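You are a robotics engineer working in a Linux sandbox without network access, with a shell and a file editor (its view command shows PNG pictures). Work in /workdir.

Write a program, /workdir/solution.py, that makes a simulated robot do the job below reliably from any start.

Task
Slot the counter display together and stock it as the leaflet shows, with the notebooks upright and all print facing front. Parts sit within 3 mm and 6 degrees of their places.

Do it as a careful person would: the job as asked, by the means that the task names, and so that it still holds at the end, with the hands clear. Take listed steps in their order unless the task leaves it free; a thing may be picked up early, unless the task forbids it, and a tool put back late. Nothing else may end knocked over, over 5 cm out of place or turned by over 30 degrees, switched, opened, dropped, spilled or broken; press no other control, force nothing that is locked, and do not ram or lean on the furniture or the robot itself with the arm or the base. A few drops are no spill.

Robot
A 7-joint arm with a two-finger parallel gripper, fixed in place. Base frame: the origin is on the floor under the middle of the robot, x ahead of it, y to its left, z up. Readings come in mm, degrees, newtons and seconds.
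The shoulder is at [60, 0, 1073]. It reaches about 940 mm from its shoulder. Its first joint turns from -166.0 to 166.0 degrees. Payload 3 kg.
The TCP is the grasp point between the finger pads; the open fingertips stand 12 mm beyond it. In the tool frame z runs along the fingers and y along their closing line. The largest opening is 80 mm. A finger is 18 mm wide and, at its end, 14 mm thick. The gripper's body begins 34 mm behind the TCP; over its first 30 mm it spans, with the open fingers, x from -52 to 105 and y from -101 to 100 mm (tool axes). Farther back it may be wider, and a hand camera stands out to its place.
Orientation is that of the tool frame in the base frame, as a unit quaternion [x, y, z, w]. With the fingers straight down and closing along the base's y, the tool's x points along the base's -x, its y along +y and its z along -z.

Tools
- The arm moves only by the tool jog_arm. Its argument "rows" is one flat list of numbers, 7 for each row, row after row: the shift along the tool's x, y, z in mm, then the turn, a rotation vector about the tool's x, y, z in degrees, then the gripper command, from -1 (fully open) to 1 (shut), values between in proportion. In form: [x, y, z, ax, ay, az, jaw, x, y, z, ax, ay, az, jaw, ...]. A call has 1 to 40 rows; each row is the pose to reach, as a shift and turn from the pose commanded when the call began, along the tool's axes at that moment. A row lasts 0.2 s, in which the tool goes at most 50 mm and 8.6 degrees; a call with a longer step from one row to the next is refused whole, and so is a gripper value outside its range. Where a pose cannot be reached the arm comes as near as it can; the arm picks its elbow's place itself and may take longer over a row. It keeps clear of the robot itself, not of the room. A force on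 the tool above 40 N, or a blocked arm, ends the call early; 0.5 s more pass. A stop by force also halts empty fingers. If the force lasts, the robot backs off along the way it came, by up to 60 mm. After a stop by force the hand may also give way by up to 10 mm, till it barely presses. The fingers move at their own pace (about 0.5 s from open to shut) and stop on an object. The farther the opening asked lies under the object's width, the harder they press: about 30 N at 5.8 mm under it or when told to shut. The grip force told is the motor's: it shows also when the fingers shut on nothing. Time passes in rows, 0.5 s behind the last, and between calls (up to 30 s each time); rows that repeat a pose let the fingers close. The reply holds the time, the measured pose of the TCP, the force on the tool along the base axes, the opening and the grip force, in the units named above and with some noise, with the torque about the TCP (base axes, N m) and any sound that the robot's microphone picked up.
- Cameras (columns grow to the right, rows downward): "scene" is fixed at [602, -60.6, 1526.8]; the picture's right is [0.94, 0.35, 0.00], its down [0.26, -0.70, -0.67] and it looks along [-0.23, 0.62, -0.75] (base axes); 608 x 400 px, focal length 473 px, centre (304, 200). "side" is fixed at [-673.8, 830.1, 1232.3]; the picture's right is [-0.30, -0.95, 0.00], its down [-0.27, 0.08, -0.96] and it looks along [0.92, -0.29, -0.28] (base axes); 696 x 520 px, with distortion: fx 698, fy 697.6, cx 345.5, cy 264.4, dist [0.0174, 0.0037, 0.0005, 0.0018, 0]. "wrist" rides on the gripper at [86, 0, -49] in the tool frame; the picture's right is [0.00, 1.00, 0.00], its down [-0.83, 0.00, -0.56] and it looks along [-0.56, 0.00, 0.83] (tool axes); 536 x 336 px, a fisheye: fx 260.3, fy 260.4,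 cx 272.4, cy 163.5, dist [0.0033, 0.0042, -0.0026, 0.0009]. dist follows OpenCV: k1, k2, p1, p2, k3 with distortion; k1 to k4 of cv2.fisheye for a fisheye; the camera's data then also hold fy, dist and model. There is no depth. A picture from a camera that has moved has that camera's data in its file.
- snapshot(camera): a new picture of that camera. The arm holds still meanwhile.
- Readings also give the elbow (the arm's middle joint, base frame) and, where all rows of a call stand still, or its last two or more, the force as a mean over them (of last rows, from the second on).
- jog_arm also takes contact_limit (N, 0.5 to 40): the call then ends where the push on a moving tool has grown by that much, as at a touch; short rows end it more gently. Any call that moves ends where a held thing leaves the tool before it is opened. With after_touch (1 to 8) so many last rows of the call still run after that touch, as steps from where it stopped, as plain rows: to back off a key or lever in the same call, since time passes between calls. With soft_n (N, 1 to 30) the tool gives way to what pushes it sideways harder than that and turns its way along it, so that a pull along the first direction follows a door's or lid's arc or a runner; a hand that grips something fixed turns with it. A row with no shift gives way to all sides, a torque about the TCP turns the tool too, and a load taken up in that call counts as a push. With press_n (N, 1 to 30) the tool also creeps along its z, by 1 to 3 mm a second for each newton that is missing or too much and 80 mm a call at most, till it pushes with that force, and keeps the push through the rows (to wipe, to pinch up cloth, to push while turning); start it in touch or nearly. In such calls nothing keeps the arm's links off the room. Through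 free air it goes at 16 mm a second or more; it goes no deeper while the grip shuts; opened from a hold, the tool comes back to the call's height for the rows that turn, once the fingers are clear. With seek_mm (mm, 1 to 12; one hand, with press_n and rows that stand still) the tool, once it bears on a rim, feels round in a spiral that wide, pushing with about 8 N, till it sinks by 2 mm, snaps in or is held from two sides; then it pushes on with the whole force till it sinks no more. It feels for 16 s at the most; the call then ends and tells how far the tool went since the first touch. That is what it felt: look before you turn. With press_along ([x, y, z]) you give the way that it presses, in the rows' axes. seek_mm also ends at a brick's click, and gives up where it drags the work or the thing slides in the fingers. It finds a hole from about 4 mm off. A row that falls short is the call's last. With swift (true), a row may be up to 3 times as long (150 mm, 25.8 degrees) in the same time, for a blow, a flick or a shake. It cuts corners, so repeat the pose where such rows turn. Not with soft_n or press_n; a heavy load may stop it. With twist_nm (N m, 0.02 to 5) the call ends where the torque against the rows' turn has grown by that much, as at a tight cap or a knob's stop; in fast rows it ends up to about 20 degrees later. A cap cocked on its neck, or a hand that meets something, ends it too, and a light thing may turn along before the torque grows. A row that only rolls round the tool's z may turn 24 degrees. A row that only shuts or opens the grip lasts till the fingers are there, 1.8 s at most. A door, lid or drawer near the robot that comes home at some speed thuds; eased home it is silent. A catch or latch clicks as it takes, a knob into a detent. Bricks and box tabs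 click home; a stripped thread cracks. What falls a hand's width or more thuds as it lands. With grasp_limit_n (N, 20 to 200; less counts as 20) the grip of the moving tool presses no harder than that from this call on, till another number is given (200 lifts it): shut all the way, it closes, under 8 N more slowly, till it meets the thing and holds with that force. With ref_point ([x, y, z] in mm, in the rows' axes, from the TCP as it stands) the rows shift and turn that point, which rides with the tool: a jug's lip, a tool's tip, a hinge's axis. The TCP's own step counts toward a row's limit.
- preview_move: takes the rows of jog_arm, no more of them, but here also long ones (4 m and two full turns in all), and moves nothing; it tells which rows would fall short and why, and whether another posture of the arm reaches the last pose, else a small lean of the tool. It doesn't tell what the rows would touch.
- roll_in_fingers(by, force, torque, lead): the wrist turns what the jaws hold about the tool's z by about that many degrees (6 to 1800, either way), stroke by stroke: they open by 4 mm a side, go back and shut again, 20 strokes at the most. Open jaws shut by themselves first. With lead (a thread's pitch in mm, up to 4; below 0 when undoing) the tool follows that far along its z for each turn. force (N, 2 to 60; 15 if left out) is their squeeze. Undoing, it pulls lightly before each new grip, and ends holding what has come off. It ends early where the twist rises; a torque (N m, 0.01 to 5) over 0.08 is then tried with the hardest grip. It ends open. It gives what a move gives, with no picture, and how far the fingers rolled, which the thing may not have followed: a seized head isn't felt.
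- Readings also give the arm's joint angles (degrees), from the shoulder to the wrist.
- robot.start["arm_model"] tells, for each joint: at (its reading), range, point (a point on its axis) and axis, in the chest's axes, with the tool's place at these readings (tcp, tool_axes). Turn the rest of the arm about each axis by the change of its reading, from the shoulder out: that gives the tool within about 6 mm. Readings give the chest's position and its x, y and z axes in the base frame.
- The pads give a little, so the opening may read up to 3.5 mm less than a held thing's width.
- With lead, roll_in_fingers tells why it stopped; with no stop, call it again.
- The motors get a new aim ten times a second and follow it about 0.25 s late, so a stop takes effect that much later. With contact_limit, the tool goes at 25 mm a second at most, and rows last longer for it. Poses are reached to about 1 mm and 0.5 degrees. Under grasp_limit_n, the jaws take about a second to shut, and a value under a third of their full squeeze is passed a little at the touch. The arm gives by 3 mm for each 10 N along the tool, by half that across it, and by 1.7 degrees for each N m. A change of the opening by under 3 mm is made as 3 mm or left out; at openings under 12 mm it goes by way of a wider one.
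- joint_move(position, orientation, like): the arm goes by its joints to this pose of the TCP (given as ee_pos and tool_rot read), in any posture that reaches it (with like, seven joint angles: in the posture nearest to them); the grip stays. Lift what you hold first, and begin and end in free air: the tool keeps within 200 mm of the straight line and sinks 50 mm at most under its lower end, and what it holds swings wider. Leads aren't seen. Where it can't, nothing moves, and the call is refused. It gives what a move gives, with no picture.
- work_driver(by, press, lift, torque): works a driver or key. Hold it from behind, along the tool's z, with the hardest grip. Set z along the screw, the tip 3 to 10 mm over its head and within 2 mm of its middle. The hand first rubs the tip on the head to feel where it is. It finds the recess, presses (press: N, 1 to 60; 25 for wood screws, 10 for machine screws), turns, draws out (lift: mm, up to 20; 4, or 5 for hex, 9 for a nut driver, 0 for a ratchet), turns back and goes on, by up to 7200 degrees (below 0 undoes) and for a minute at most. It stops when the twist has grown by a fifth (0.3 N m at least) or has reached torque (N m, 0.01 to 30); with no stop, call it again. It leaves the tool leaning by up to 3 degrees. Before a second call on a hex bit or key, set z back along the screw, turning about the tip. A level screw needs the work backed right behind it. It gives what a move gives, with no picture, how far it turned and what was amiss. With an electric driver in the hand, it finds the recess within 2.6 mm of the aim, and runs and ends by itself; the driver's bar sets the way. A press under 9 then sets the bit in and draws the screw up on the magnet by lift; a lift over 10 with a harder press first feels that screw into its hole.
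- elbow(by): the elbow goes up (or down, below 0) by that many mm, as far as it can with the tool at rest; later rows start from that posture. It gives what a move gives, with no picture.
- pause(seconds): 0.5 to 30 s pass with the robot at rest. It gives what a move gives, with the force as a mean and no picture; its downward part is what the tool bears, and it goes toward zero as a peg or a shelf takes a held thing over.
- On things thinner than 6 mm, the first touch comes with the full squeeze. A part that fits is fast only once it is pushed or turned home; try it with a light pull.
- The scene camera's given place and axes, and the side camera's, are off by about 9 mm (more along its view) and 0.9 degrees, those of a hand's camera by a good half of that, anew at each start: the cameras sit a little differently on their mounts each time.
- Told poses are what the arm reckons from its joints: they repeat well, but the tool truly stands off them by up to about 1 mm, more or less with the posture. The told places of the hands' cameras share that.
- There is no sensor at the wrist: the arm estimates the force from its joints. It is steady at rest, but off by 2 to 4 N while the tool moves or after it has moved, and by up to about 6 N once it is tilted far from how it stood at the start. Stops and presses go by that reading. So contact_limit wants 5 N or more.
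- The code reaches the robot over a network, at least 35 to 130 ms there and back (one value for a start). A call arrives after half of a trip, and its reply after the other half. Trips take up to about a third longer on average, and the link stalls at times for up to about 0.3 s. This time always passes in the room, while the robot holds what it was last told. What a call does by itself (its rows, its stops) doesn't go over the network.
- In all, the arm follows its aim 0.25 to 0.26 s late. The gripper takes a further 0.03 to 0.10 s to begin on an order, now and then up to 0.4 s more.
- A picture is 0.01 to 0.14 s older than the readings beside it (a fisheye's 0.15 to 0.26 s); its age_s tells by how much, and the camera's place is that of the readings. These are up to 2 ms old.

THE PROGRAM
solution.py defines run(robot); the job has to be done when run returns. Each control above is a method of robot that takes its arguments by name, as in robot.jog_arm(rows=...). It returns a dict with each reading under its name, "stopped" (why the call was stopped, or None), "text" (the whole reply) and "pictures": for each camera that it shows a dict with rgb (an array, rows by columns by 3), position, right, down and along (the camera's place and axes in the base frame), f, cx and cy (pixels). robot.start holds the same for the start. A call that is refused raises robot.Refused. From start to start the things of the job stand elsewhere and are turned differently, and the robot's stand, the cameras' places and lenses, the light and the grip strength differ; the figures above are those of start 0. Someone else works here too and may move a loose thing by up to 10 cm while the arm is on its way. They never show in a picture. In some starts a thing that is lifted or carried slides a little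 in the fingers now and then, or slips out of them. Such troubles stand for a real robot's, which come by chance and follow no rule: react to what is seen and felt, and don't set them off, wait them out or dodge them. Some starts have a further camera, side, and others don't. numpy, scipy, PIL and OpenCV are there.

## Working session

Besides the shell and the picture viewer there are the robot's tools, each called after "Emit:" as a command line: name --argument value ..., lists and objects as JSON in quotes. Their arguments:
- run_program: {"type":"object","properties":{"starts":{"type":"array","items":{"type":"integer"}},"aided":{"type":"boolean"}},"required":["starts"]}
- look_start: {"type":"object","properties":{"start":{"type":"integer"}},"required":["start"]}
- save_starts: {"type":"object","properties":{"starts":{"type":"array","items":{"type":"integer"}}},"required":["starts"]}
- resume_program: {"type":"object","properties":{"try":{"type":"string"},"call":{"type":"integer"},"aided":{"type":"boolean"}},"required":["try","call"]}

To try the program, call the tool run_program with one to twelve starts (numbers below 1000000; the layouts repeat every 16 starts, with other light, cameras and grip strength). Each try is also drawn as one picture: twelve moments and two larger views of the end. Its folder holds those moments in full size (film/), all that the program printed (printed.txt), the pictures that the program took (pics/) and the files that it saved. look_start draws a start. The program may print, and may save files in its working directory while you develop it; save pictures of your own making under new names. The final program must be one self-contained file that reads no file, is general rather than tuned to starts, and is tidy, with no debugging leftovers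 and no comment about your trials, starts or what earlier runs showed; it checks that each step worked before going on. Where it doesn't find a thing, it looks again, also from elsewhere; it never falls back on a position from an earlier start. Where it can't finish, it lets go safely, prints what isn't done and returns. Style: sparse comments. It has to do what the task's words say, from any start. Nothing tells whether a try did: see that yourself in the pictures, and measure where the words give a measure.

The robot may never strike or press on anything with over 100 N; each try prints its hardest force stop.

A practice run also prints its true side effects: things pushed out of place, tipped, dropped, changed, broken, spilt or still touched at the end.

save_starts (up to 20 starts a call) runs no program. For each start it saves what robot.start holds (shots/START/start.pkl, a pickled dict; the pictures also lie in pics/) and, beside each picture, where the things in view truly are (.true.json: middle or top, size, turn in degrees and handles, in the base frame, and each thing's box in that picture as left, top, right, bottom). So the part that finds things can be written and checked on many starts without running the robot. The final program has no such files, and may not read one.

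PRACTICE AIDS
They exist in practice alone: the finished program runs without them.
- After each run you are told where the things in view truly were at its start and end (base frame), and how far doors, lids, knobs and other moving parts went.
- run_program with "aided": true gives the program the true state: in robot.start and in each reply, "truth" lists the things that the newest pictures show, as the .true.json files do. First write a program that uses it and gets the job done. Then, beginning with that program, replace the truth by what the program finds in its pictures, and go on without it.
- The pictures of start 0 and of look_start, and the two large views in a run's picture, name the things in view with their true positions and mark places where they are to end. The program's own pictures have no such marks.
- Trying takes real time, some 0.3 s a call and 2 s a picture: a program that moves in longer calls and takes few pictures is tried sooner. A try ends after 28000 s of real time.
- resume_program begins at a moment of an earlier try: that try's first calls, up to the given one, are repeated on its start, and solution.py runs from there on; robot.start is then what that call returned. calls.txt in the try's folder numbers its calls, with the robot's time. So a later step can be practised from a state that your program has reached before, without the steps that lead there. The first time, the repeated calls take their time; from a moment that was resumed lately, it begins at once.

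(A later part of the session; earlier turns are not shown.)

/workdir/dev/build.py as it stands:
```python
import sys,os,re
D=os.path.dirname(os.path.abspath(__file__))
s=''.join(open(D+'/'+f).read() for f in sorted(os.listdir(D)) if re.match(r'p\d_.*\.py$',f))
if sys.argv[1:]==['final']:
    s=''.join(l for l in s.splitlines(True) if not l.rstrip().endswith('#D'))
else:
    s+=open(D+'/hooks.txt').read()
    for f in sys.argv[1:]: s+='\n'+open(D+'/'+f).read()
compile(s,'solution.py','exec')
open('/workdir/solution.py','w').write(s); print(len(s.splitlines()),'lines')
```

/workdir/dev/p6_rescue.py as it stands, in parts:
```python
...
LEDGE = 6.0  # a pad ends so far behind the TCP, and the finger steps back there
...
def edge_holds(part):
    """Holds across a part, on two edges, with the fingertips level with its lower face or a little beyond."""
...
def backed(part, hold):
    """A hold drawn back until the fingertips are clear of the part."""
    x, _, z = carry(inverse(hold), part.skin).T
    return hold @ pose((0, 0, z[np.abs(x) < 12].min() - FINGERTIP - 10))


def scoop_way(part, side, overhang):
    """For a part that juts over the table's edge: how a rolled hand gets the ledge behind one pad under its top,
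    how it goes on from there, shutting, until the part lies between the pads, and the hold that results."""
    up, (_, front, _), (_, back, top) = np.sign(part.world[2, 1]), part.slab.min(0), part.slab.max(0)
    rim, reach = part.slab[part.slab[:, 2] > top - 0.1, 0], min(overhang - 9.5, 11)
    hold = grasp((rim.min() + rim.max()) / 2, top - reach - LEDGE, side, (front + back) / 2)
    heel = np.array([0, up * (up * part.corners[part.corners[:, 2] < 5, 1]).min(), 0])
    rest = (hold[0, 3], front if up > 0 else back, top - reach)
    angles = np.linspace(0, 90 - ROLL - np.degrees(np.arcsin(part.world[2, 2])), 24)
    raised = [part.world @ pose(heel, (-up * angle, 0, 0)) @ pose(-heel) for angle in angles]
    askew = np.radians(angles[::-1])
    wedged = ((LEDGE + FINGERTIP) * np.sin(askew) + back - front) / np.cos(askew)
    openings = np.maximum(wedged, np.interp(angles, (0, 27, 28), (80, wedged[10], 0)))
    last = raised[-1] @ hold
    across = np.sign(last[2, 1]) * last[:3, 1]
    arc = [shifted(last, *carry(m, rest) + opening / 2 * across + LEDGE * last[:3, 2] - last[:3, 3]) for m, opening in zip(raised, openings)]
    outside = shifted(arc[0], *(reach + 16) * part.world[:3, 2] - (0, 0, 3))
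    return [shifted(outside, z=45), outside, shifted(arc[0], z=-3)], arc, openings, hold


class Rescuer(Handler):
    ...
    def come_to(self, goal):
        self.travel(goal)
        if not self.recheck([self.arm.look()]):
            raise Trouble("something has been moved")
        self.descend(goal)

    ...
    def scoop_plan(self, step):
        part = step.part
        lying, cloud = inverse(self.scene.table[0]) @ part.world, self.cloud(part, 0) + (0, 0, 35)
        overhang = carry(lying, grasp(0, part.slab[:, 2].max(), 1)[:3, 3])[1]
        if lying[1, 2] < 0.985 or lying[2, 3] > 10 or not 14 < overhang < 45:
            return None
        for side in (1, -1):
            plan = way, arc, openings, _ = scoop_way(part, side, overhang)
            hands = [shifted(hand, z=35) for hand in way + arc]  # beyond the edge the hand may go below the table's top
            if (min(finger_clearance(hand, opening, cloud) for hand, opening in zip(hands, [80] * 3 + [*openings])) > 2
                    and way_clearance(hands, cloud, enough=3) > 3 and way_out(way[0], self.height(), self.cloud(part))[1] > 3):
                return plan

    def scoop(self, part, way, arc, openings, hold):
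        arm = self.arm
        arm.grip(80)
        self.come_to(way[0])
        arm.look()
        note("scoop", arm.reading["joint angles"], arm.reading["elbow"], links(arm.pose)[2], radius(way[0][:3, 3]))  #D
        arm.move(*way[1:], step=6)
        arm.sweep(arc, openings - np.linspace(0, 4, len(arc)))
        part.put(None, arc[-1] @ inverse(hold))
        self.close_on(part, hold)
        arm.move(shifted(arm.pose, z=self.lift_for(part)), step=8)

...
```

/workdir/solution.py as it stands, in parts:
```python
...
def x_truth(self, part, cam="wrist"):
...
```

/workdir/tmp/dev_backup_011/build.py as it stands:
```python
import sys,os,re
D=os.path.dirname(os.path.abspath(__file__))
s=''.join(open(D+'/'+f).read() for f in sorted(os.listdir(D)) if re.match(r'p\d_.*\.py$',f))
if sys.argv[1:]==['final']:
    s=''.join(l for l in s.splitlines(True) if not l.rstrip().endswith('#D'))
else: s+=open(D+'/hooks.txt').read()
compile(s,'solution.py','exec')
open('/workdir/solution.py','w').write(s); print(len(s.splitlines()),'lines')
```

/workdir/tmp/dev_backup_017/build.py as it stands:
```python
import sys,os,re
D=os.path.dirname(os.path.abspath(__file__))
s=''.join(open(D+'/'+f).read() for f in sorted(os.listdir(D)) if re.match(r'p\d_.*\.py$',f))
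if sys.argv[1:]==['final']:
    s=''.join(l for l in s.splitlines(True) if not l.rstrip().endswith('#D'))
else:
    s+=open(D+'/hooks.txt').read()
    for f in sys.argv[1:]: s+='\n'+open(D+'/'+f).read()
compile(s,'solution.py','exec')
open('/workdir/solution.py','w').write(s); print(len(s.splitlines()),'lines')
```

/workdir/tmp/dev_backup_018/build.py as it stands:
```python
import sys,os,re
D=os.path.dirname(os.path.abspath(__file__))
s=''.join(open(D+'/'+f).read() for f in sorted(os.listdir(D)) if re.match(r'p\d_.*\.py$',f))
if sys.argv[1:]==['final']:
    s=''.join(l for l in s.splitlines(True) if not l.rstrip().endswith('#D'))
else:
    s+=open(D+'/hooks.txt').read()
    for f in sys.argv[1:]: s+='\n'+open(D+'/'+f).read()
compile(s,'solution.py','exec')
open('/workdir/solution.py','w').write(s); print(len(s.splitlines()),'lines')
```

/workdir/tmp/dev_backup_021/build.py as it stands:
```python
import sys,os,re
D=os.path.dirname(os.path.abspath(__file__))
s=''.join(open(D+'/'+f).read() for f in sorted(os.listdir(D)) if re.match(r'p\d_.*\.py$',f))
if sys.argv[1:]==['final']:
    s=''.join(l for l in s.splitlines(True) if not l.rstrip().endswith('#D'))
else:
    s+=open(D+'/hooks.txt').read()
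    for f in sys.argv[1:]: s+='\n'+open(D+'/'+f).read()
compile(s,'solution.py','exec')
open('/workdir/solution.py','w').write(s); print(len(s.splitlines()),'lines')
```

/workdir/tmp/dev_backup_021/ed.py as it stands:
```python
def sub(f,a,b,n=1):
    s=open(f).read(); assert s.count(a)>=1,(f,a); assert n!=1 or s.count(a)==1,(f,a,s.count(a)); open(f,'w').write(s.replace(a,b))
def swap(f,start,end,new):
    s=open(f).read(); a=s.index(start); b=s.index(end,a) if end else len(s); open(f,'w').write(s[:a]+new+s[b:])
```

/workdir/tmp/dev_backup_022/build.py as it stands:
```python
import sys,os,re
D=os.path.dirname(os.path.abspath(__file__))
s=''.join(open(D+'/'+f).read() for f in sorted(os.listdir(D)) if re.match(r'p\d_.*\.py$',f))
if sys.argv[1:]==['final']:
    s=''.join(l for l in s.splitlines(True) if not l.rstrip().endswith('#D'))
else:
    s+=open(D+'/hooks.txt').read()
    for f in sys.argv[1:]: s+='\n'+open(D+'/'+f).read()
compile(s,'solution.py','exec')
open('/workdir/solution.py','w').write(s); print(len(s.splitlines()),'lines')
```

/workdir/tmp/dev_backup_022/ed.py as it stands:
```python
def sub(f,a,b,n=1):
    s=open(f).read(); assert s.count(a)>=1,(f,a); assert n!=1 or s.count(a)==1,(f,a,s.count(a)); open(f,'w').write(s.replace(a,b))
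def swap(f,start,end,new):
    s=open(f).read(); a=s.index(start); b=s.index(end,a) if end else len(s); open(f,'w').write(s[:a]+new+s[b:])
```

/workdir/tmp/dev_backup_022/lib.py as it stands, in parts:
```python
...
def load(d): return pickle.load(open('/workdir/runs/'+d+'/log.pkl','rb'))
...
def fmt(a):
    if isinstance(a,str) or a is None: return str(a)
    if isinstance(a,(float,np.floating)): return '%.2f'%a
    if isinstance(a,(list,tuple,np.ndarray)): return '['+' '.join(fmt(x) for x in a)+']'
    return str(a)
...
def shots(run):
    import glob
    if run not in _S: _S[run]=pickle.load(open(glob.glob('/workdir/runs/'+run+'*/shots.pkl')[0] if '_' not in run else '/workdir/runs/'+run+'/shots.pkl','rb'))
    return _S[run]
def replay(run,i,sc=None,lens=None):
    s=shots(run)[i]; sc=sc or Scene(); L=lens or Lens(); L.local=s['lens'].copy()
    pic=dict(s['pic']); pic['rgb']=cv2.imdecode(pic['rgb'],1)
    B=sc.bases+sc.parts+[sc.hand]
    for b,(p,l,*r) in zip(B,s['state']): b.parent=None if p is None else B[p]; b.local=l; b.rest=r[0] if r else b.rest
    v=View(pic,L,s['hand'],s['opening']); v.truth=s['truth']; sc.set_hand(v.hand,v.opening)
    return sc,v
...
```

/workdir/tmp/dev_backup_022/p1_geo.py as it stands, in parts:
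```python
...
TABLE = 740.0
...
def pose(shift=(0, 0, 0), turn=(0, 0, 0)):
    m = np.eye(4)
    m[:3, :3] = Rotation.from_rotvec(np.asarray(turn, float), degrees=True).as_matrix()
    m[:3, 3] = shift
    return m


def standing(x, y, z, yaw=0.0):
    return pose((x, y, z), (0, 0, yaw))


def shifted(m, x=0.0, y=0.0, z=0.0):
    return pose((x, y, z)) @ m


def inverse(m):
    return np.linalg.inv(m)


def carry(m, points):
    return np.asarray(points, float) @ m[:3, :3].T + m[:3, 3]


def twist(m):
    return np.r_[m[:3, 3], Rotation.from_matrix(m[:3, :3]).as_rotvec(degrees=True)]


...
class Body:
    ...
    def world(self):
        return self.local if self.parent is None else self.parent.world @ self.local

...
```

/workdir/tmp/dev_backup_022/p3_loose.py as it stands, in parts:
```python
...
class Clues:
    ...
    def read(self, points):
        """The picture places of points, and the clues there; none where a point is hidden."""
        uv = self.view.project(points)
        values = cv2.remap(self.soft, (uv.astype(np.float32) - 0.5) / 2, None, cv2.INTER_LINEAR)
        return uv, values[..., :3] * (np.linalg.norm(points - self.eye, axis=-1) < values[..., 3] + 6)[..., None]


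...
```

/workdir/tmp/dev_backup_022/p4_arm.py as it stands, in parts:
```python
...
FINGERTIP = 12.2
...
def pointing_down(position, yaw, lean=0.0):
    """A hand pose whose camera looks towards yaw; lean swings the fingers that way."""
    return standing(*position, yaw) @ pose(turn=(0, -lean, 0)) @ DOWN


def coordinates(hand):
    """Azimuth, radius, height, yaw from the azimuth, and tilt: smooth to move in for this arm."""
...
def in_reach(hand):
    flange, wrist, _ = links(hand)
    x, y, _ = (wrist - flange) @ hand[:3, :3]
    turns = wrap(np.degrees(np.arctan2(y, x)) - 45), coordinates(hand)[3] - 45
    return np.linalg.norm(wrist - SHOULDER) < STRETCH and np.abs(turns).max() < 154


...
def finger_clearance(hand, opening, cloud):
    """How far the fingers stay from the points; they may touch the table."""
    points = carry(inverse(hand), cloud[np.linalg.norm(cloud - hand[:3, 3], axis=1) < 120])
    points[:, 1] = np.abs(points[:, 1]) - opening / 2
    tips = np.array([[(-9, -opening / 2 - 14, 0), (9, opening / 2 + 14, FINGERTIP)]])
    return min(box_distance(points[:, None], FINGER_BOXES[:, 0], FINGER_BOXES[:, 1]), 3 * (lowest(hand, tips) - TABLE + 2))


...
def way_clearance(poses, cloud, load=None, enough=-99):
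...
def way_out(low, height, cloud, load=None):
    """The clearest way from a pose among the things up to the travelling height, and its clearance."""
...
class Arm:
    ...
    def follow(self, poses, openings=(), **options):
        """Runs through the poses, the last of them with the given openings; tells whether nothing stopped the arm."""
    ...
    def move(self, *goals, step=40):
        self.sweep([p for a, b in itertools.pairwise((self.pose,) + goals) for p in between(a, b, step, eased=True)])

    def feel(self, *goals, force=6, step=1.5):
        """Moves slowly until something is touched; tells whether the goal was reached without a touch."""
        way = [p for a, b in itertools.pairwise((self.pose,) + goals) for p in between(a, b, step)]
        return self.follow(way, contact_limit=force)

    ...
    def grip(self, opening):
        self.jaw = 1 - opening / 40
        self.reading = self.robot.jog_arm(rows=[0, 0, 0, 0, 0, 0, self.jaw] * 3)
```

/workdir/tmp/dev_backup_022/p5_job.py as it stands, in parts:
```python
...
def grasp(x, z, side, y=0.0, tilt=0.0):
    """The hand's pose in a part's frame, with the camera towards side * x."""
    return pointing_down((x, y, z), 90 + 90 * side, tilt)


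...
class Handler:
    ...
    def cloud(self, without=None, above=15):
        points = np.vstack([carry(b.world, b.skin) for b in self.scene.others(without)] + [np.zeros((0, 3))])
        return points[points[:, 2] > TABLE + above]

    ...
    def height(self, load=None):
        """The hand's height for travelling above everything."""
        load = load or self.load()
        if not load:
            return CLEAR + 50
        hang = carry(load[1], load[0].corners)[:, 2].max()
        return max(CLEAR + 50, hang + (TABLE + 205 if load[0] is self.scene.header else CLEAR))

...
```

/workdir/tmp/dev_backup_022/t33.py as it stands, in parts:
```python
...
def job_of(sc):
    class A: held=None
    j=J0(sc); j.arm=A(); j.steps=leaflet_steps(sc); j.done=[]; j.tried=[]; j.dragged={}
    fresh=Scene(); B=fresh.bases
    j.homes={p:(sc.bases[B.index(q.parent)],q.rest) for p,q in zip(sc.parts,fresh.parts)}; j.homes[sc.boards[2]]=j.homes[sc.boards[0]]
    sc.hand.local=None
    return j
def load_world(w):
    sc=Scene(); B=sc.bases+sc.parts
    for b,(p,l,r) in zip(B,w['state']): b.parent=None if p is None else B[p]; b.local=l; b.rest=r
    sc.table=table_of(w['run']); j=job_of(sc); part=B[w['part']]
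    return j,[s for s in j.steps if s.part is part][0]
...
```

```bash
cd /workdir/dev; sed -n 1,60p t33.py; cat > t35.py <<'EOF'
from lib import *
DEBUG=False
import t33
EOF
```

```text
# offline rescue planning chains on the cached worlds: t33.py ids
from lib import *
import lib,pickle; lib.DEBUG=False
try: TB=pickle.load(open('/workdir/tmp/tables.pkl','rb'))
except Exception: TB={}
def table_of(run):
    if run not in TB:
        sc,v=replay(run,8); L=v.lens; keep=L.local
        sv=[replay(run,j,Scene(),L)[1] for j in range(3)]; L.local=keep
        TB[run]=table_top(sc,sv); pickle.dump(TB,open('/workdir/tmp/tables.pkl','wb'))
    return TB[run]
def job_of(sc):
    class A: held=None
    j=J0(sc); j.arm=A(); j.steps=leaflet_steps(sc); j.done=[]; j.tried=[]; j.dragged={}
    fresh=Scene(); B=fresh.bases
    j.homes={p:(sc.bases[B.index(q.parent)],q.rest) for p,q in zip(sc.parts,fresh.parts)}; j.homes[sc.boards[2]]=j.homes[sc.boards[0]]
    sc.hand.local=None
    return j
def load_world(w):
    sc=Scene(); B=sc.bases+sc.parts
    for b,(p,l,r) in zip(B,w['state']): b.parent=None if p is None else B[p]; b.local=l; b.rest=r
    sc.table=table_of(w['run']); j=job_of(sc); part=B[w['part']]
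    return j,[s for s in j.steps if s.part is part][0]
def chain(j,step):
    part=step.part; o=''
    for _ in range(6):
        t=time.time()
        if j.is_ready(step): return o+' READY '+(part.parent.name if part.parent else '')
        try: action,plan=j.tactic(step)
        except Lost: return o+' LOST %.0fs'%(time.time()-t)
        j.tried.append((step,action)); o+=' '+action.__name__
        if action==j.slide: o+='(%.0f mm, tilt %.0f)'%(np.linalg.norm(carry(plan[2],part.middle)-carry(part.world,part.middle)),tilt_of(part.world@plan[0])); part.put(None,plan[2])
        else:
            hold=plan[-1]; hand=plan[0][-1] if action==j.scoop else part.world@hold
            o+='(w%.0f tilt %.0f r%.0f)'%(width(part,hold),tilt_of(hand),radius(hand[:3,3]))
            j.scene.hand.local=hand; part.put(j.scene.hand,inverse(hold)); j.arm.held=part
            r=j.place_for(step,[hold]); j.arm.held=None; j.scene.hand.local=None
            if not r: return o+' NOWHERE'
            m=r[1].base.world@r[1].seat if isinstance(r[1],Step) else r[1]
            o+='->%s tilt %.0f'%('groove' if isinstance(r[1],Step) else 'flat' if abs(m[2,1])>.9 else 'upright' if m[2,2]>.9 else 'sideways',tilt_of(m@hold)); part.put(None,m)
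        o+=' %.0fs;'%(time.time()-t)
    return o+' ...'
if __name__=='__main__':
    W=pickle.load(open('/workdir/tmp/worlds.pkl','rb'))
    ids=range(int(sys.argv[1]),int(sys.argv[2])) if len(sys.argv)>2 else map(int,sys.argv[1].split(','))
    for k in ids:
        if k in W:
            j,step=load_world(W[k]); print(k,step.part.name,step.part.local[2,:3],end=''); print(chain(j,step),flush=True)
```

```bash
cd /workdir/dev; cat > t35.py <<'EOF'
from t33 import *
sc,v=replay('022_start5',38); sc.table=shots('022_start5')[38]['table']; j=job_of(sc)
part=sc.boards[0]; step=[s for s in j.steps if s.part is part][0]
lying=inverse(sc.table[0])@part.world; cloud=j.cloud(part,0)+(0,0,35)
oh=carry(lying, grasp(0, part.slab[:, 2].max(), 1)[:3, 3])[1]; print(oh, lying)
for side in (1,-1):
    way,arc,op,_=scoop_way(part,side,oh); hands=[shifted(h,z=35) for h in way+arc]
    print(np.array([finger_clearance(h,o,cloud) for h,o in zip(hands,[80]*3+[*op])]), way_clearance(hands,cloud), way_out(way[0],j.height(),j.cloud(part))[1], [in_reach(h) for h in hands][:3])
    print(op)
EOF
python t35.py
```

```text
16.619909201783457 [[  1.    -0.     0.   415.28]
 [ -0.     0.     1.   -31.38]
 [ -0.    -1.     0.     2.  ]
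 [  0.     0.     0.     1.  ]]
[43.62 13.82  0.45  0.45  4.73  8.7  12.53 14.2  16.59 20.15 24.3  28.75 33.32 34.92 35.6  36.12 36.51 36.77 36.91 36.95 36.9  36.75 36.53 36.22 35.84 35.39 34.87] -99 -99 [np.False_, np.False_, np.False_]
[80.   73.51 67.01 60.52 54.02 47.53 41.03 34.54 28.05 21.55 18.9  17.33 15.88 14.52 13.25 12.05 10.91  9.83  8.78  7.78  6.8   5.85  4.92  4.  ]
[43.62 13.82  0.45  0.45  4.73  8.7  12.53 14.2  16.59 20.15 24.3  28.75 33.32 34.92 35.6  36.12 36.51 36.77 36.91 36.95 36.9  36.75 36.53 36.22 35.84 35.39 34.87] 29.280093436833006 42.76837097104453 [np.True_, np.True_, np.True_]
[80.   73.51 67.01 60.52 54.02 47.53 41.03 34.54 28.05 21.55 18.9  17.33 15.88 14.52 13.25 12.05 10.91  9.83  8.78  7.78  6.8   5.85  4.92  4.  ]
```

```bash
cd /workdir/dev; python - <<'EOF'
from ed import *
sub('p6_rescue.py','''    wedged = ((LEDGE + FINGERTIP) * np.sin(askew) + back - front) / np.cos(askew)
    openings = np.maximum(wedged, np.interp(angles, (0, 27, 28), (80, wedged[10], 0)))
''','''    openings = ((LEDGE + FINGERTIP) * np.sin(askew) + back - front + np.interp(angles, (10, 27), (7.5, 0))) / np.cos(askew)
''')
sub('p6_rescue.py','[80] * 3 + [*openings]','[openings[0]] * 3 + [*openings]')
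sub('p6_rescue.py','''        arm.grip(80)
        self.come_to(way[0])''','''        arm.grip(openings[0])
        self.come_to(way[0])''')
EOF
python t35.py | tail -2;  python build.py resume.txt x8.txt
```

```text
[43.76 15.07  4.44  7.15  8.99 11.31 13.87 17.35 21.37 25.03 28.27 31.09 33.53 34.92 35.6  36.12 36.51 36.77 36.91 36.95 36.9  36.75 36.53 36.22 35.84 35.39 34.87] 30.562161595535486 40.56216442586299 [np.True_, np.True_, np.True_]
[69.15 61.37 55.04 49.79 44.23 38.45 33.4  28.92 24.91 21.28 18.9  17.33 15.88 14.52 13.25 12.05 10.91  9.83  8.78  7.78  6.8   5.85  4.92  4.  ]
2305 lines
```

Emit:
resume_program --try "022_start5" --call 150 --aided true

```text
start 5: the program ran to its end; ended at 355 s after 14 calls; force stops 0; side effects: display low is still touched; picture: runs/031_start5/film.png
truly, at the start (base frame, mm): display plinth middle [433.0, 454.0, 766.0], turned -129.0 degrees; side board middle [475.0, 165.0, 807.0], turned -45.0 degrees; side board middle [557.0, 84.0, 807.0], turned -45.0 degrees; low cross board middle [155.0, 600.0, 772.0], turned -9.0 degrees; medium cross board middle [164.0, 655.0, 785.0], turned -9.0 degrees; tall cross board middle [173.0, 714.0, 798.0], turned -9.0 degrees; divider middle [555.0, 163.0, 800.0], turned -45.0 degrees; display notebook middle [683.0, 212.0, 811.0], turned -45.0 degrees; display notebook middle [557.0, 246.0, 811.0], turned -45.0 degrees; display notebook middle [637.0, 166.0, 811.0], turned -45.0 degrees; display notebook middle [602.0, 292.0, 811.0], turned -45.0 degrees; header sign middle [183.0, 775.0, 870.0], turned -9.0 degrees; board holder middle [169.0, 689.0, 760.0], turned -9.0 degrees
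truly, at the end (base frame, mm): display plinth middle [433.0, 454.0, 766.0], turned -129.0 degrees; side board middle [475.0, 165.0, 807.0], turned -45.0 degrees; side board middle [557.0, 84.0, 807.0], turned -45.0 degrees; low cross board middle [21.0, 556.0, 820.0], turned 135.0 degrees; medium cross board middle [164.0, 655.0, 785.0], turned -9.0 degrees; tall cross board middle [173.0, 714.0, 798.0], turned -9.0 degrees; divider middle [555.0, 163.0, 800.0], turned -45.0 degrees; display notebook middle [683.0, 212.0, 811.0], turned -45.0 degrees; display notebook middle [557.0, 246.0, 811.0], turned -45.0 degrees; display notebook middle [637.0, 166.0, 811.0], turned -45.0 degrees; display notebook middle [602.0, 292.0, 811.0], turned -45.0 degrees; header sign middle [183.0, 775.0, 870.0], turned -9.0 degrees; board holder middle [169.0, 689.0, 760.0], turned -9.0 degrees
start [[415.95 -7.68 2.00] 90 135.00] [415.32 -7.38 2.00]
held 4.0 [[416.60 -22.53 80.00] 24 135.00] [415.70 -23.53 76.82] 23.79047585496291
 end 14 calls 4 pictures 354.20 s; real 29.40 cpu 1.50
```

```bash
cd /workdir/dev; for r in 022_start9 022_start15 019_start15; do echo "== $r"; grep -E "^(plan|taken|trouble|heard|travel|close|down|stop)" /workdir/runs/$r/notes.txt | cut -c1-170 | head -60 | grep -B5 -A1 "slipped"; done
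```

```text
== 022_start9
travel 335.00 2 2
close [0.17 -0.00 -0.10 -0.00 0.00 -0.00] 0.86
taken [-0.07 0.16 0.18 -0.03 -0.04 0.18] 27.60 [59.10 50.40 -13.90 93.70 17.60 38.00 -106.90]
travel 157.62 2 2
heard 68 [heard: thud]
trouble the side board has slipped out of the fingers
trouble the side board has fallen where the fingers cannot take it
== 022_start15
travel 335.00 2 2
close [0.32 -0.00 -0.07 0.00 0.01 -0.00] 0.87
taken [-0.49 -0.28 -0.18 0.11 0.40 0.08] 25.40 [12.50 37.80 2.50 117.00 -4.10 25.10 -195.60]
travel 158.06 2 2
heard 66 [heard: thud]
trouble the medium cross board has slipped out of the fingers
plan slide [0.00 -1.00 0.00] [596.21 207.86 742.00] [0.00 -14.20 37.00 -69.28 -69.28 -69.28]
== 019_start15
close 0.34
close 0.86 0.88
taken [-0.26 0.42 0.08 -0.13 0.08 0.00] 25.50 [17.20 35.10 -1.40 122.90 2.30 22.20 -166.40]
travel 154.68 2 2
heard 95 [heard: thud]
trouble the side board has slipped out of the fingers
```

```bash
cd /workdir/dev; for r in 022_start9 022_start15 022_start5 022_start13 019_start15 019_start5 019_start9 019_start6; do echo "== $r"; grep -E "^(taken)" /workdir/runs/$r/notes.txt | cut -c1-70 ; done; ls /workdir/runs/022_start9; head -c 1500 /workdir/runs/022_start9/calls.txt
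```

```text
== 022_start9
taken [-0.61 0.08 -0.08 0.09 0.29 -0.43] 28.00 [56.80 15.80 -24.70 138
taken [-0.07 0.16 0.18 -0.03 -0.04 0.18] 27.60 [59.10 50.40 -13.90 93.
== 022_start15
taken [0.68 -0.47 0.20 0.10 -0.06 -0.01] 25.60 [72.90 55.80 16.60 72.5
taken [-0.49 -0.28 -0.18 0.11 0.40 0.08] 25.40 [12.50 37.80 2.50 117.0
taken [0.01 -0.69 0.36 -0.20 0.11 0.25] 25.40 [25.10 27.10 -11.60 141.
taken [-0.94 0.07 -0.20 -0.16 0.42 0.26] 24.60 [76.30 39.00 14.60 116.
taken [0.03 -0.12 -0.12 -0.22 0.01 -0.13] 24.80 [70.00 40.30 20.40 116
== 022_start5
taken [-0.16 -0.52 0.74 -0.07 -0.35 -0.08] 29.30 [74.60 35.90 9.00 112
taken [-0.29 -0.13 0.00 -0.01 0.20 -0.12] 28.80 [51.00 33.20 13.10 128
taken [0.26 0.13 0.01 -0.26 -0.34 0.12] 29.10 [81.10 34.70 9.00 124.50
taken [0.13 0.29 0.85 0.21 0.04 -0.24] 29.10 [75.20 34.80 12.70 125.10
taken [-0.18 0.14 0.24 0.07 0.24 -0.03] 28.30 [73.70 35.00 13.90 125.0
== 022_start13
taken [-0.26 0.38 -0.11 -0.12 0.11 0.18] 32.80 [30.30 30.20 -7.30 112.
taken [0.21 -0.81 0.15 -0.22 0.38 0.08] 33.10 [62.80 50.80 -15.40 93.1
taken [0.22 -1.02 0.75 -0.47 -0.42 0.03] 33.30 [37.70 24.30 -29.50 134
== 019_start15
taken [0.64 -0.15 0.10 0.07 -0.10 0.10] 25.60 [20.50 13.70 9.60 142.30
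taken [-0.26 0.42 0.08 -0.13 0.08 0.00] 25.50 [17.20 35.10 -1.40 122.9
== 019_start5
taken [-0.36 0.09 0.01 -0.06 -0.05 0.30] 29.60 [74.10 35.90 9.40 113.0
taken [-0.45 -0.83 -0.56 -0.13 -0.04 -0.01] 28.60 [27.30 40.70 34.80 1
== 019_start9
taken [-0.22 0.42 -0.02 -0.03 0.21 -0.05] 28.20 [89.40 30.50 -4.90 117
taken [-0.09 -0.31 0.35 0.08 -0.09 -0.01] 28.10 [68.00 43.30 -23.40 11
== 019_start6
calls.txt
film
film.png
notes.txt
pics
printed.txt
shots.pkl
solution.py
1 1.5 s jog_arm
2 3.3 s jog_arm
3 7.1 s jog_arm
4 7.2 s snapshot
5 10.0 s jog_arm
6 10.1 s snapshot
7 12.9 s jog_arm
8 13.0 s snapshot
9 17.0 s jog_arm
10 17.1 s snapshot
11 18.1 s jog_arm
12 21.7 s jog_arm
13 21.8 s snapshot
14 25.4 s jog_arm
15 25.5 s snapshot
16 26.5 s jog_arm
17 30.1 s jog_arm
18 30.1 s snapshot
19 46.0 s jog_arm
20 47.1 s jog_arm
21 51.7 s jog_arm
22 51.8 s snapshot
23 55.1 s jog_arm
24 55.2 s snapshot
25 56.5 s jog_arm
26 60.1 s jog_arm
27 61.5 s jog_arm
28 64.1 s jog_arm
29 65.2 s jog_arm
30 67.8 s jog_arm
31 68.8 s jog_arm
32 72.4 s jog_arm
33 74.0 s jog_arm
34 76.4 s jog_arm
35 78.8 s jog_arm
36 82.6 s jog_arm
37 82.6 s snapshot
38 83.9 s jog_arm
39 87.5 s jog_arm
40 87.6 s snapshot
41 88.6 s jog_arm
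42 92.2 s jog_arm
43 92.3 s snapshot
44 93.5 s jog_arm
45 97.1 s jog_arm
46 97.2 s snapshot
47 103.8 s jog_arm
48 108.8 s jog_arm
49 112.9 s jog_arm
50 113.8 s elbow
51 113.9 s snapshot
52 118.7 s jog_arm
53 120.7 s jog_arm
54 120.8 s snapshot
55 123.6 s jog_arm
56 123.7 s snapshot
57 130.4 s jog_arm
58 131.6 s jog_arm
59 135.6 s jog_arm
60 135.7 s snapshot
61 140.4 s jog_arm
62 140.6 s snapshot
63 142.1 s jog_arm
64 144.2 s jog_arm
65 145.6 s jog_arm
66 148.2 s jog_arm
67 153.4 s jog_arm
68 156.2 s jog_arm
69 158.6 s jog_arm
70 163.6 s jog_arm
71 164.6 s jog_arm
72 165.5 s elbow
73 165.6 s snapshot
74 166.8 s jog_arm
75 170.4 s jog_arm
76 171.3 s elbow
77 171.4 s snapshot
78 172.4 s jog_arm
79 176.0 s jog_arm
80 176.9 s elbow
81 177.0 s snapshot
82 178.
```

```bash
cd /workdir/dev; grep -E "^(look|plan|taken|trouble|heard|close|down|stop|slid|TRUTH|loose|expected)" /workdir/runs/022_start4/notes.txt | cut -c1-170 | sed -n 14,90p; python - <<'EOF'
from lib import *
s=shots('022_start4')[16]; T=s['truth']; T=T['things'] if isinstance(T,dict) else T
for t in T:
    if 'note' in t['name']: print(t)
EOF
```

```text
look 12 call 47 t 97.50 [498.94 478.55 1045.75]
loose 1.73 0.74 [-0.00 -1.00 -0.00] [503.07 464.19 744.05]
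look 13 call 51 t 112.60 [561.68 152.89 1080.43]
look 14 call 54 t 119.40 [312.28 399.00 1080.00]
look 15 call 56 t 122.20 [135.49 576.09 1080.69]
plan regrasp [-0.00 -1.00 -0.00] [503.07 464.19 744.05] [0.00 -8.75 63.50 -69.28 -69.28 -69.28]
look 16 call 60 t 133.00 [500.87 465.89 1072.84]
look 17 call 62 t 137.20 [502.79 467.37 771.01]
close [0.40 0.00 -0.17 0.00 -0.21 -0.00] 0.73
stop stopped in row 10: the force on the tool changed by as much as was asked; the commanded pose now lies on the row's line, as far along as the tool got [502.30 467.20 
trouble the fingers met something at the green notebook
look 18 call 69 t 154.30 [437.41 515.94 1045.54]
look 19 call 72 t 158.90 [451.19 410.32 1044.56]
look 20 call 75 t 163.70 [559.81 399.96 1045.68]
look 21 call 78 t 168.30 [548.04 503.47 1044.43]
expected 0.70 [0.38 -1.46 0.42 -0.40 -0.18 3.27]
loose 1.69 0.69 [-0.00 -1.00 -0.00] [503.39 464.17 744.05]
plan regrasp [-0.00 -1.00 -0.00] [503.39 464.17 744.05] [0.00 -8.75 63.50 -69.28 -69.28 -69.28]
look 22 call 82 t 181.50 [502.09 466.13 1074.91]
look 23 call 84 t 185.70 [502.39 466.25 770.38]
close [0.37 0.00 -0.46 0.00 -0.01 -0.00] 0.71
stop stopped in row 9: the force on the tool changed by as much as was asked; the commanded pose now lies on the row's line, as far along as the tool got [502.40 467.70 7
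trouble the fingers met something at the green notebook
look 24 call 91 t 202.50 [437.39 515.22 1045.63]
look 25 call 94 t 207.20 [451.94 410.20 1045.72]
look 26 call 97 t 211.70 [558.87 399.49 1045.57]
look 27 call 100 t 216.40 [549.17 503.39 1044.39]
expected 0.70 [-0.90 -2.07 0.31 -0.37 0.18 3.54]
loose 1.70 0.70 [-0.00 -1.00 -0.00] [503.09 464.61 744.05]
plan regrasp [-0.00 -1.00 -0.00] [503.09 464.61 744.05] [0.00 -8.75 63.50 -69.28 -69.28 -69.28]
look 28 call 104 t 229.00 [500.93 466.40 1074.65]
look 29 call 106 t 233.10 [501.83 466.67 770.37]
close [0.32 0.00 -0.47 0.00 -0.14 -0.00] 0.78
stop stopped in row 9: the force on the tool changed by as much as was asked; the commanded pose now lies on the row's line, as far along as the tool got [501.30 467.70 7
trouble the fingers met something at the green notebook
look 30 call 113 t 249.80 [436.65 515.55 1045.77]
look 31 call 116 t 254.40 [450.09 409.78 1044.84]
look 32 call 119 t 259.20 [559.22 400.95 1045.44]
look 33 call 122 t 263.80 [547.82 504.02 1045.09]
expected 0.71 [-0.14 -1.78 1.28 -0.52 0.23 3.80]
loose 1.71 0.71 [-0.00 -1.00 -0.00] [503.80 464.95 744.05]
plan slide [-0.00 -1.00 -0.00] [503.80 464.95 744.05] [3.00 -18.91 66.50 -50.54 -50.54 -79.33]
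look 34 call 126 t 277.00 [506.62 465.95 1075.76]
look 35 call 128 t 281.20 [508.62 466.21 782.59]
slid [506.50 466.80 763.20] [-0.90 0.10 5.40]
slid [459.20 426.60 763.00] [2.20 3.40 5.70]
slid [409.30 382.90 763.30] [0.70 0.40 3.70]
slid [359.30 342.50 763.10] [1.60 1.60 5.60]
slid [339.70 328.50 763.20] [1.40 0.10 5.80]
look 36 call 138 t 313.70 [273.28 380.14 1044.87]
look 37 call 142 t 319.80 [292.28 273.64 1044.83]
look 38 call 146 t 325.80 [400.82 270.97 1045.17]
look 39 call 150 t 331.20 [383.74 373.92 1044.41]
expected 0.24 [-17.50 -2.32 11.23 -0.69 26.60 -3.48]
loose 1.70 0.71 [-0.00 -1.00 -0.00] [391.62 355.60 744.05]
plan slide [-0.00 -1.00 -0.00] [390.12 355.60 744.05] [3.00 -16.25 51.50 -90.00 -0.00 -0.00]
look 40 call 154 t 346.20 [378.84 352.47 1074.29]
look 41 call 156 t 350.30 [378.22 352.57 780.57]
slid [379.60 353.40 760.90] [-0.90 -0.60 6.20]
slid [364.30 353.80 760.70] [0.00 0.80 5.70]
slid [356.90 352.40 760.70] [-2.70 1.10 6.60]
slid [351.90 340.30 760.50] [0.90 3.80 4.00]
slid [350.20 339.10 760.70] [-0.10 4.70 5.40]
look 42 call 167 t 381.60 [272.41 379.61 1045.11]
TRUTH 42 side board off [24.00 3.00 0.00] tilt 0; side board off [22.90 12.30 0.00] tilt 0; divider off [19.10 8.40 -0.50] tilt 0; blue notebook off [13.60 12.30 -0.50] t
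look 43 call 171 t 387.40 [293.24 274.26 1045.22]
TRUTH 43 book holder off [16.50 8.00 0.00] tilt 0
look 44 call 175 t 393.60 [401.83 270.54 1045.17]
look 45 call 178 t 398.10 [384.64 373.77 1045.15]
expected 0.08 [-13.58 1.49 -8.37 8.84 1.29 2.13]
loose 1.74 0.75 [-0.07 -1.00 0.01] [412.87 337.30 746.92]
look 46 call 182 t 413.90 [349.79 392.45 1044.79]
TRUTH 46 book holder off [-0.20 1.00 0.00] tilt 0; side board off [-0.70 0.80 -0.00] tilt 0; side board off [-1.40 -0.00 -0.00] tilt 0; divider off [-0.40 1.10 -0.40] til
look 47 call 185 t 418.70 [358.53 285.24 1044.69]
look 48 call 188 t 423.60 [465.65 271.15 1044.70]
look 49 call 191 t 428.40 [460.29 374.71 1044.80]
plan slide [-0.00 -1.00 0.00] [413.04 337.05 744.05] [3.00 -18.91 66.50 -50.54 -50.54 -79.33]
{'name': 'display notebook', 'centre': [719.0, 322.0, 811.0], 'size': [81.0, 10.0, 127.0], 'yaw': -53.0, 'tilt': 0, 'foot_top_z': [748.0, 875.0]}
{'name': 'display notebook', 'centre': [502.0, 468.0, 744.0], 'size': [81.0, 10.0, 127.0], 'yaw': -60.0, 'tilt': 90, 'foot_top_z': [739.0, 750.0]}
{'name': 'display notebook', 'centre': [667.0, 283.0, 811.0], 'size': [81.0, 10.0, 127.0], 'yaw': -53.0, 'tilt': 0, 'foot_top_z': [748.0, 875.0]}
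{'name': 'display notebook', 'centre': [650.0, 413.0, 811.0], 'size': [81.0, 10.0, 127.0], 'yaw': -53.0, 'tilt': 0, 'foot_top_z': [748.0, 875.0]}
```

```bash
cd /workdir/dev; python mkres.py 022_start4 17; python - <<'EOF'
s=open('x8.txt').read()
a=s.index('    self.scoop(part, *self'); b=s.index('\n\nJob.run')
s=s[:a]+'''    hold = [h for h in edge_holds(part) if abs(h[2, 3] - 63.5) < 1 and abs(h[1, 3] + 8.75) < 0.1]
    hold = min(hold, key=lambda h: np.linalg.norm(twist(inverse(arm.pose) @ part.world @ h)[3:]))
    for dx in (3, 1.5, 4.5, -1.5, 6, -3):
        h = shifted(hold, dx)
        arm.move(part.world @ backed(part, h), step=4)
        ok = arm.feel(part.world @ h, force=7, step=1.5)
        print(dx, ok, fmt(twist(inverse(part.world) @ arm.pose)[:3]), fmt(arm.reading["ft_torque"]), fmt(x_truth(self, part)))
        if ok:
            arm.grip(0)
            print("opening", arm.opening, fmt(x_truth(self, part)))
            arm.grip(80)
        arm.move(part.world @ backed(part, h), step=4)
'''+s[b:]
open('x9.txt','w').write(s)
EOF
python build.py resume.txt x9.txt
```

```text
resume at call 61
2314 lines
```

Emit:
resume_program --try "022_start4" --call 61 --aided true

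```text
start 4: the program ran to its end; ended at 172 s after 26 calls; force stops 0; side effects: none; picture: runs/032_start4/film.png
truly, at the start (base frame, mm): display plinth middle [352.0, 520.0, 766.0], turned -138.0 degrees; side board middle [506.0, 305.0, 807.0], turned -53.0 degrees; side board middle [576.0, 213.0, 807.0], turned -53.0 degrees; low cross board middle [83.0, 663.0, 772.0], turned -50.0 degrees; medium cross board middle [125.0, 698.0, 785.0], turned -50.0 degrees; tall cross board middle [171.0, 736.0, 798.0], turned -50.0 degrees; divider middle [585.0, 292.0, 800.0], turned -53.0 degrees; display notebook middle [719.0, 322.0, 811.0], turned -53.0 degrees; display notebook middle [599.0, 374.0, 811.0], turned -53.0 degrees; display notebook middle [668.0, 283.0, 811.0], turned -53.0 degrees; display notebook middle [651.0, 413.0, 811.0], turned -53.0 degrees; header sign middle [219.0, 776.0, 870.0], turned -50.0 degrees; book holder middle [613.0, 313.0, 752.0], turned -53.0 degrees
truly, at the end (base frame, mm): display plinth middle [352.0, 520.0, 766.0], turned -138.0 degrees; side board middle [506.0, 305.0, 807.0], turned -53.0 degrees; side board middle [576.0, 213.0, 807.0], turned -53.0 degrees; low cross board middle [83.0, 663.0, 772.0], turned -50.0 degrees; medium cross board middle [125.0, 698.0, 785.0], turned -50.0 degrees; tall cross board middle [171.0, 736.0, 798.0], turned -50.0 degrees; divider middle [585.0, 292.0, 800.0], turned -53.0 degrees; display notebook middle [719.0, 322.0, 811.0], turned -53.0 degrees; display notebook middle [503.0, 468.0, 744.0], turned -60.0 degrees; display notebook middle [667.0, 283.0, 811.0], turned -53.0 degrees; display notebook middle [650.0, 413.0, 811.0], turned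 -53.0 degrees; header sign middle [219.0, 776.0, 870.0], turned -50.0 degrees; book holder middle [613.0, 313.0, 752.0], turned -53.0 degrees; leaflet middle [606.0, 804.0, 873.0], turned -51.0 degrees; board holder middle [152.0, 720.0, 760.0], turned -50.0 degrees
start [[14.02 -250.37 4.00] 90 -60.00] [10.57 -248.43 4.05]
3 False [3.05 -16.89 64.46] [-0.03 0.06 -0.08] [[14.02 -250.37 4.00] 90 -60.00]
1.5 False [1.29 -14.19 64.21] [-0.20 -0.15 0.00] [[13.31 -249.66 5.00] 90 -60.00]
4.5 False [4.30 -17.09 63.63] [-0.24 -0.29 -0.27] [[12.60 -248.95 4.00] 90 -60.00]
-1.5 False [-1.81 -16.29 64.85] [-0.21 -0.29 -0.23] [[13.31 -249.66 4.00] 90 -60.00]
6 False [6.23 -17.39 64.36] [-0.29 -0.10 -0.19] [[12.60 -250.37 4.00] 90 -60.00]
-3 False [-3.42 -16.00 64.06] [-0.18 0.25 -0.22] [[13.31 -251.07 4.00] 90 -60.00]
 end 26 calls 1 pictures 171.70 s; real 23.58 cpu 0.96
```

```bash
cd /workdir/dev; cat > t36.py <<'EOF'
from t33 import *
W=pickle.load(open('/workdir/tmp/worlds.pkl','rb'))
for k,w in W.items():
    j,step=load_world(w); p=step.part; sc=j.scene
    c=carry(p.world,p.middle)
    b=min(sc.bases[:3],key=lambda b:np.linalg.norm(b.world[:3,3]-c))
    print(k,w['run'],p.name,p.world[2,:3],'h %.0f'%(c[2]-TABLE),b.name,carry(inverse(b.world),c)[:2].round())
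EOF
python t36.py; cd /workdir/runs; for r in 01[45]_start*; do n=$(grep -h -E "slipped|^slide" $r/notes.txt 2>/dev/null | cut -c1-70 | tr '\n' ';'); echo "$r $n"; done
```

```text
0 016_start1 side board [ 0.23 -0.93  0.29] h 25 book holder [-113.  -63.]
1 016_start1 low cross board [-0.02 -0.88  0.47] h 24 board holder [ 26. -54.]
2 016_start1 medium cross board [-0.   -0.53  0.85] h 41 board holder [-19.   5.]
3 016_start1 green notebook [ 0.1  -0.88  0.47] h 40 plinth [ 49. -43.]
4 016_start1 header [-0.13  0.94 -0.31] h 57 plinth [ 76. -15.]
5 016_start1 black notebook [-0.79  0.33  0.52] h 80 plinth [134. -79.]
6 016_start14 side board [-1. -0. -0.] h 42 book holder [-67. -58.]
7 016_start14 low cross board [-0.  1.  0.] h 2 plinth [  -6. -106.]
8 016_start14 medium cross board [-0. -0.  1.] h 61 board holder [ 22. -32.]
11 016_start14 red notebook [-0.  0.  1.] h 86 plinth [-54. -17.]
13 016_start15 low cross board [0. 1. 0.] h 27 board holder [ 67. -97.]
14 016_start15 medium cross board [-0.  1.  0.] h 28 board holder [ 48. -31.]
15 016_start15 blue notebook [0.   0.55 0.84] h 75 book holder [33. -9.]
16 016_start15 black notebook [-0.  0.  1.] h 64 plinth [-35.  90.]
17 016_start4 side board [ 0.97 -0.   -0.25] h 32 plinth [-37.  94.]
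18 016_start4 low cross board [-0.  1.  0.] h 2 plinth [-80. -93.]
19 016_start4 medium cross board [0. 1. 0.] h 27 board holder [  7. -77.]
20 016_start4 blue notebook [0. 0. 1.] h 63 plinth [-78.  92.]
21 016_start4 header [ 0.    0.99 -0.11] h 47 plinth [ 57. -89.]
22 016_start4 black notebook [0. 0. 1.] h 64 book holder [-148.   11.]
23 016_start5 side board [ 0. -0.  1.] h 59 book holder [-156.   -9.]
24 016_start5 low cross board [ 0. -0.  1.] h 49 board holder [ 29. -75.]
25 016_start5 medium cross board [ 0. -1.  0.] h 31 board holder [108. -32.]
26 016_start5 blue notebook [ 0.13  0.96 -0.24] h 26 plinth [-117.   41.]
27 016_start5 red notebook [-0. -1.  0.] h 4 plinth [ 50. 106.]
28 016_start9 side board [-1.  0. -0.] h 34 book holder [ -29. -186.]
29 016_start9 low cross board [-0. -0.  1.] h 24 plinth [  19. -127.]
30 016_start9 medium cross board [-0.01  1.   -0.09] h 6 plinth [ -59. -112.]
31 016_start9 blue notebook [ 0. -0.  1.] h 63 plinth [-105.  117.]
32 015_start38 black notebook [ 0.42  0.91 -0.  ] h 30 book holder [78. 14.]
33 015_start41 medium cross board [-0. -0.  1.] h 46 board holder [  2. -35.]
34 015_start27 red notebook [-0.  0.  1.] h 64 plinth [-12. 133.]
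014_start10 
014_start1005 slide 20.58 8.20;slide 20.93 8.20;slide 21.60 8.20;slide 20.16 8.20;
014_start16 slide 31.08 3.10;
014_start18 
014_start24 trouble the side board has slipped out of the fingers;
014_start28 slide 20.47 7.30;
014_start30 
014_start35 
014_start38 
014_start41 trouble the divider has slipped out of the fingers;
015_start10 
015_start1005 slide 11.04 3.90;
015_start16 
015_start18 
015_start23 
015_start24 
015_start27 trouble the red notebook has slipped out of the fingers;
015_start28 slide 17.62 7.50;
015_start30 
015_start35 
015_start38 slide 23.85 7.10;trouble the black notebook has slipped out of the fingers;
015_start41 trouble the medium cross board has slipped out of the fingers;
```

```bash
cd /workdir/dev; python - <<'EOF'
s=open('x8.txt').read()
a=s.index('    self.scoop(part, *self'); b=s.index('\n\nJob.run')
s=s[:a]+'''    def truth_pose():
        c, tilt, yaw = x_truth(self, part, "scene") or x_truth(self, part)
        return np.r_[c[:2], yaw]
    yaw0 = coordinates(arm.pose)[[0, 3]].sum() + 90
    if not in_reach(pointing_down(arm.pose[:3, 3], yaw0)): yaw0 -= 180
    arm.move(shifted(arm.pose, z=10), step=10)
    c = carry(part.world, (0, 0, 63.5))
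    here = pointing_down((c[0], c[1], TABLE + 8.1 + 12.2 + 1), yaw0)
    arm.move(shifted(here, z=10), step=15)
    arm.feel(here, step=3)
    def go(name, path, n):
        before, h0 = truth_pose(), arm.pose
        way = [shifted(standing(*h0[:3, 3], a) @ pose(-h0[:3, 3]) @ h0, *sc.table[0][:3, :3] @ (x, y, 0)) for x, y, a in path]
        for stretch in [[h0] * 6] + [way[k:k + 25] for k in range(0, len(way), 25)]:
            h = arm.pose
            arm.follow([shifted(hand, z=(h - hand)[2, 3]) for hand in stretch], press_n=n, press_along=(-h[2, :3]).tolist())
        print(name, n, "asked", fmt(path[-1]), "got", fmt(truth_pose() - before), fmt(arm.reading["wrist_force"]))
    for n in (5, 12):
        go("shift", [(-x, 0, 0) for x in np.arange(0, 41, 4.0)], n)
        go("shift", [(x, 0, 0) for x in np.arange(0, 41, 4.0)], n)
        go("turn", [(0, 0, a) for a in np.arange(0, 31, 2.0)], n)
        go("turn", [(0, 0, -a) for a in np.arange(0, 31, 2.0)], n)
        zig = np.abs((np.arange(0, 97, 4.0) + 24) % 48 - 24)
        go("zig", [(-x, 0, a) for x, a in zip(zig, np.linspace(0, 30, len(zig)))], n)
        go("zig", [(-x, 0, -a) for x, a in zip(zig, np.linspace(0, 30, len(zig)))], n)
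'''+s[b:]
open('x9.txt','w').write(s)
EOF
python build.py resume.txt x9.txt
```

```text
2327 lines
```

Emit:
resume_program --try "022_start4" --call 61 --aided true

```text
start 4: the program ran to its end; ended at 237 s after 55 calls; force stops 0; side effects: display green is still touched; picture: runs/033_start4/film.png
truly, at the start (base frame, mm): display plinth middle [352.0, 520.0, 766.0], turned -138.0 degrees; side board middle [506.0, 305.0, 807.0], turned -53.0 degrees; side board middle [576.0, 213.0, 807.0], turned -53.0 degrees; low cross board middle [83.0, 663.0, 772.0], turned -50.0 degrees; medium cross board middle [125.0, 698.0, 785.0], turned -50.0 degrees; tall cross board middle [171.0, 736.0, 798.0], turned -50.0 degrees; divider middle [585.0, 292.0, 800.0], turned -53.0 degrees; display notebook middle [719.0, 322.0, 811.0], turned -53.0 degrees; display notebook middle [599.0, 374.0, 811.0], turned -53.0 degrees; display notebook middle [668.0, 283.0, 811.0], turned -53.0 degrees; display notebook middle [651.0, 413.0, 811.0], turned -53.0 degrees; header sign middle [219.0, 776.0, 870.0], turned -50.0 degrees; book holder middle [613.0, 313.0, 752.0], turned -53.0 degrees
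truly, at the end (base frame, mm): display plinth middle [352.0, 520.0, 766.0], turned -138.0 degrees; side board middle [510.0, 301.0, 807.0], turned -54.0 degrees; side board middle [578.0, 207.0, 807.0], turned -54.0 degrees; low cross board middle [83.0, 663.0, 772.0], turned -50.0 degrees; medium cross board middle [125.0, 698.0, 785.0], turned -50.0 degrees; tall cross board middle [171.0, 736.0, 798.0], turned -50.0 degrees; divider middle [589.0, 286.0, 800.0], turned -54.0 degrees; display notebook middle [724.0, 313.0, 811.0], turned -54.0 degrees; display notebook middle [500.0, 472.0, 744.0], turned -68.0 degrees; display notebook middle [671.0, 275.0, 811.0], turned -54.0 degrees; display notebook middle [657.0, 405.0, 811.0], turned -54.0 degrees; header sign middle [219.0, 776.0, 870.0], turned -50.0 degrees; book holder middle [617.0, 306.0, 752.0], turned -54.0 degrees; leaflet middle [606.0, 804.0, 873.0], turned -51.0 degrees; board holder middle [152.0, 720.0, 760.0], turned -50.0 degrees
start [[14.02 -250.37 4.00] 90 -60.00] [10.57 -248.43 4.05]
shift 5 asked [-40.00 0 0] got [-33.94 -1.42 3.00] [0.00 0.90 5.90]
shift 5 asked [40.00 0 0] got [38.89 0.71 0.00] [2.60 -0.10 4.60]
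turn 5 asked [0 0 30.00] got [-0.71 2.12 16.00] [0.80 1.80 6.10]
turn 5 asked [0 0 -30.00] got [0.00 -2.83 -26.00] [0.00 -0.80 5.30]
zig 5 asked [-0.00 0 30.00] got [-0.00 2.83 29.00] [3.10 -0.70 5.20]
zig 5 asked [-0.00 0 -30.00] got [0.00 -2.83 -28.00] [-0.10 -0.20 4.60]
shift 12 asked [-40.00 0 0] got [-38.89 -0.71 0.00] [-1.50 0.80 11.90]
shift 12 asked [40.00 0 0] got [38.89 0.71 -1.00] [0.80 0.10 11.70]
turn 12 asked [0 0 30.00] got [-0.71 0.71 20.00] [-0.80 0.80 10.80]
turn 12 asked [0 0 -30.00] got [1.41 -1.41 -19.00] [0.60 -0.30 13.20]
zig 12 asked [-0.00 0 30.00] got [0.71 2.12 28.00] [0.80 1.70 10.90]
zig 12 asked [-0.00 0 -30.00] got [-1.41 -1.41 -30.00] [-0.30 -1.30 12.20]
 end 55 calls 1 pictures 236.50 s; real 97.83 cpu 1.12
```

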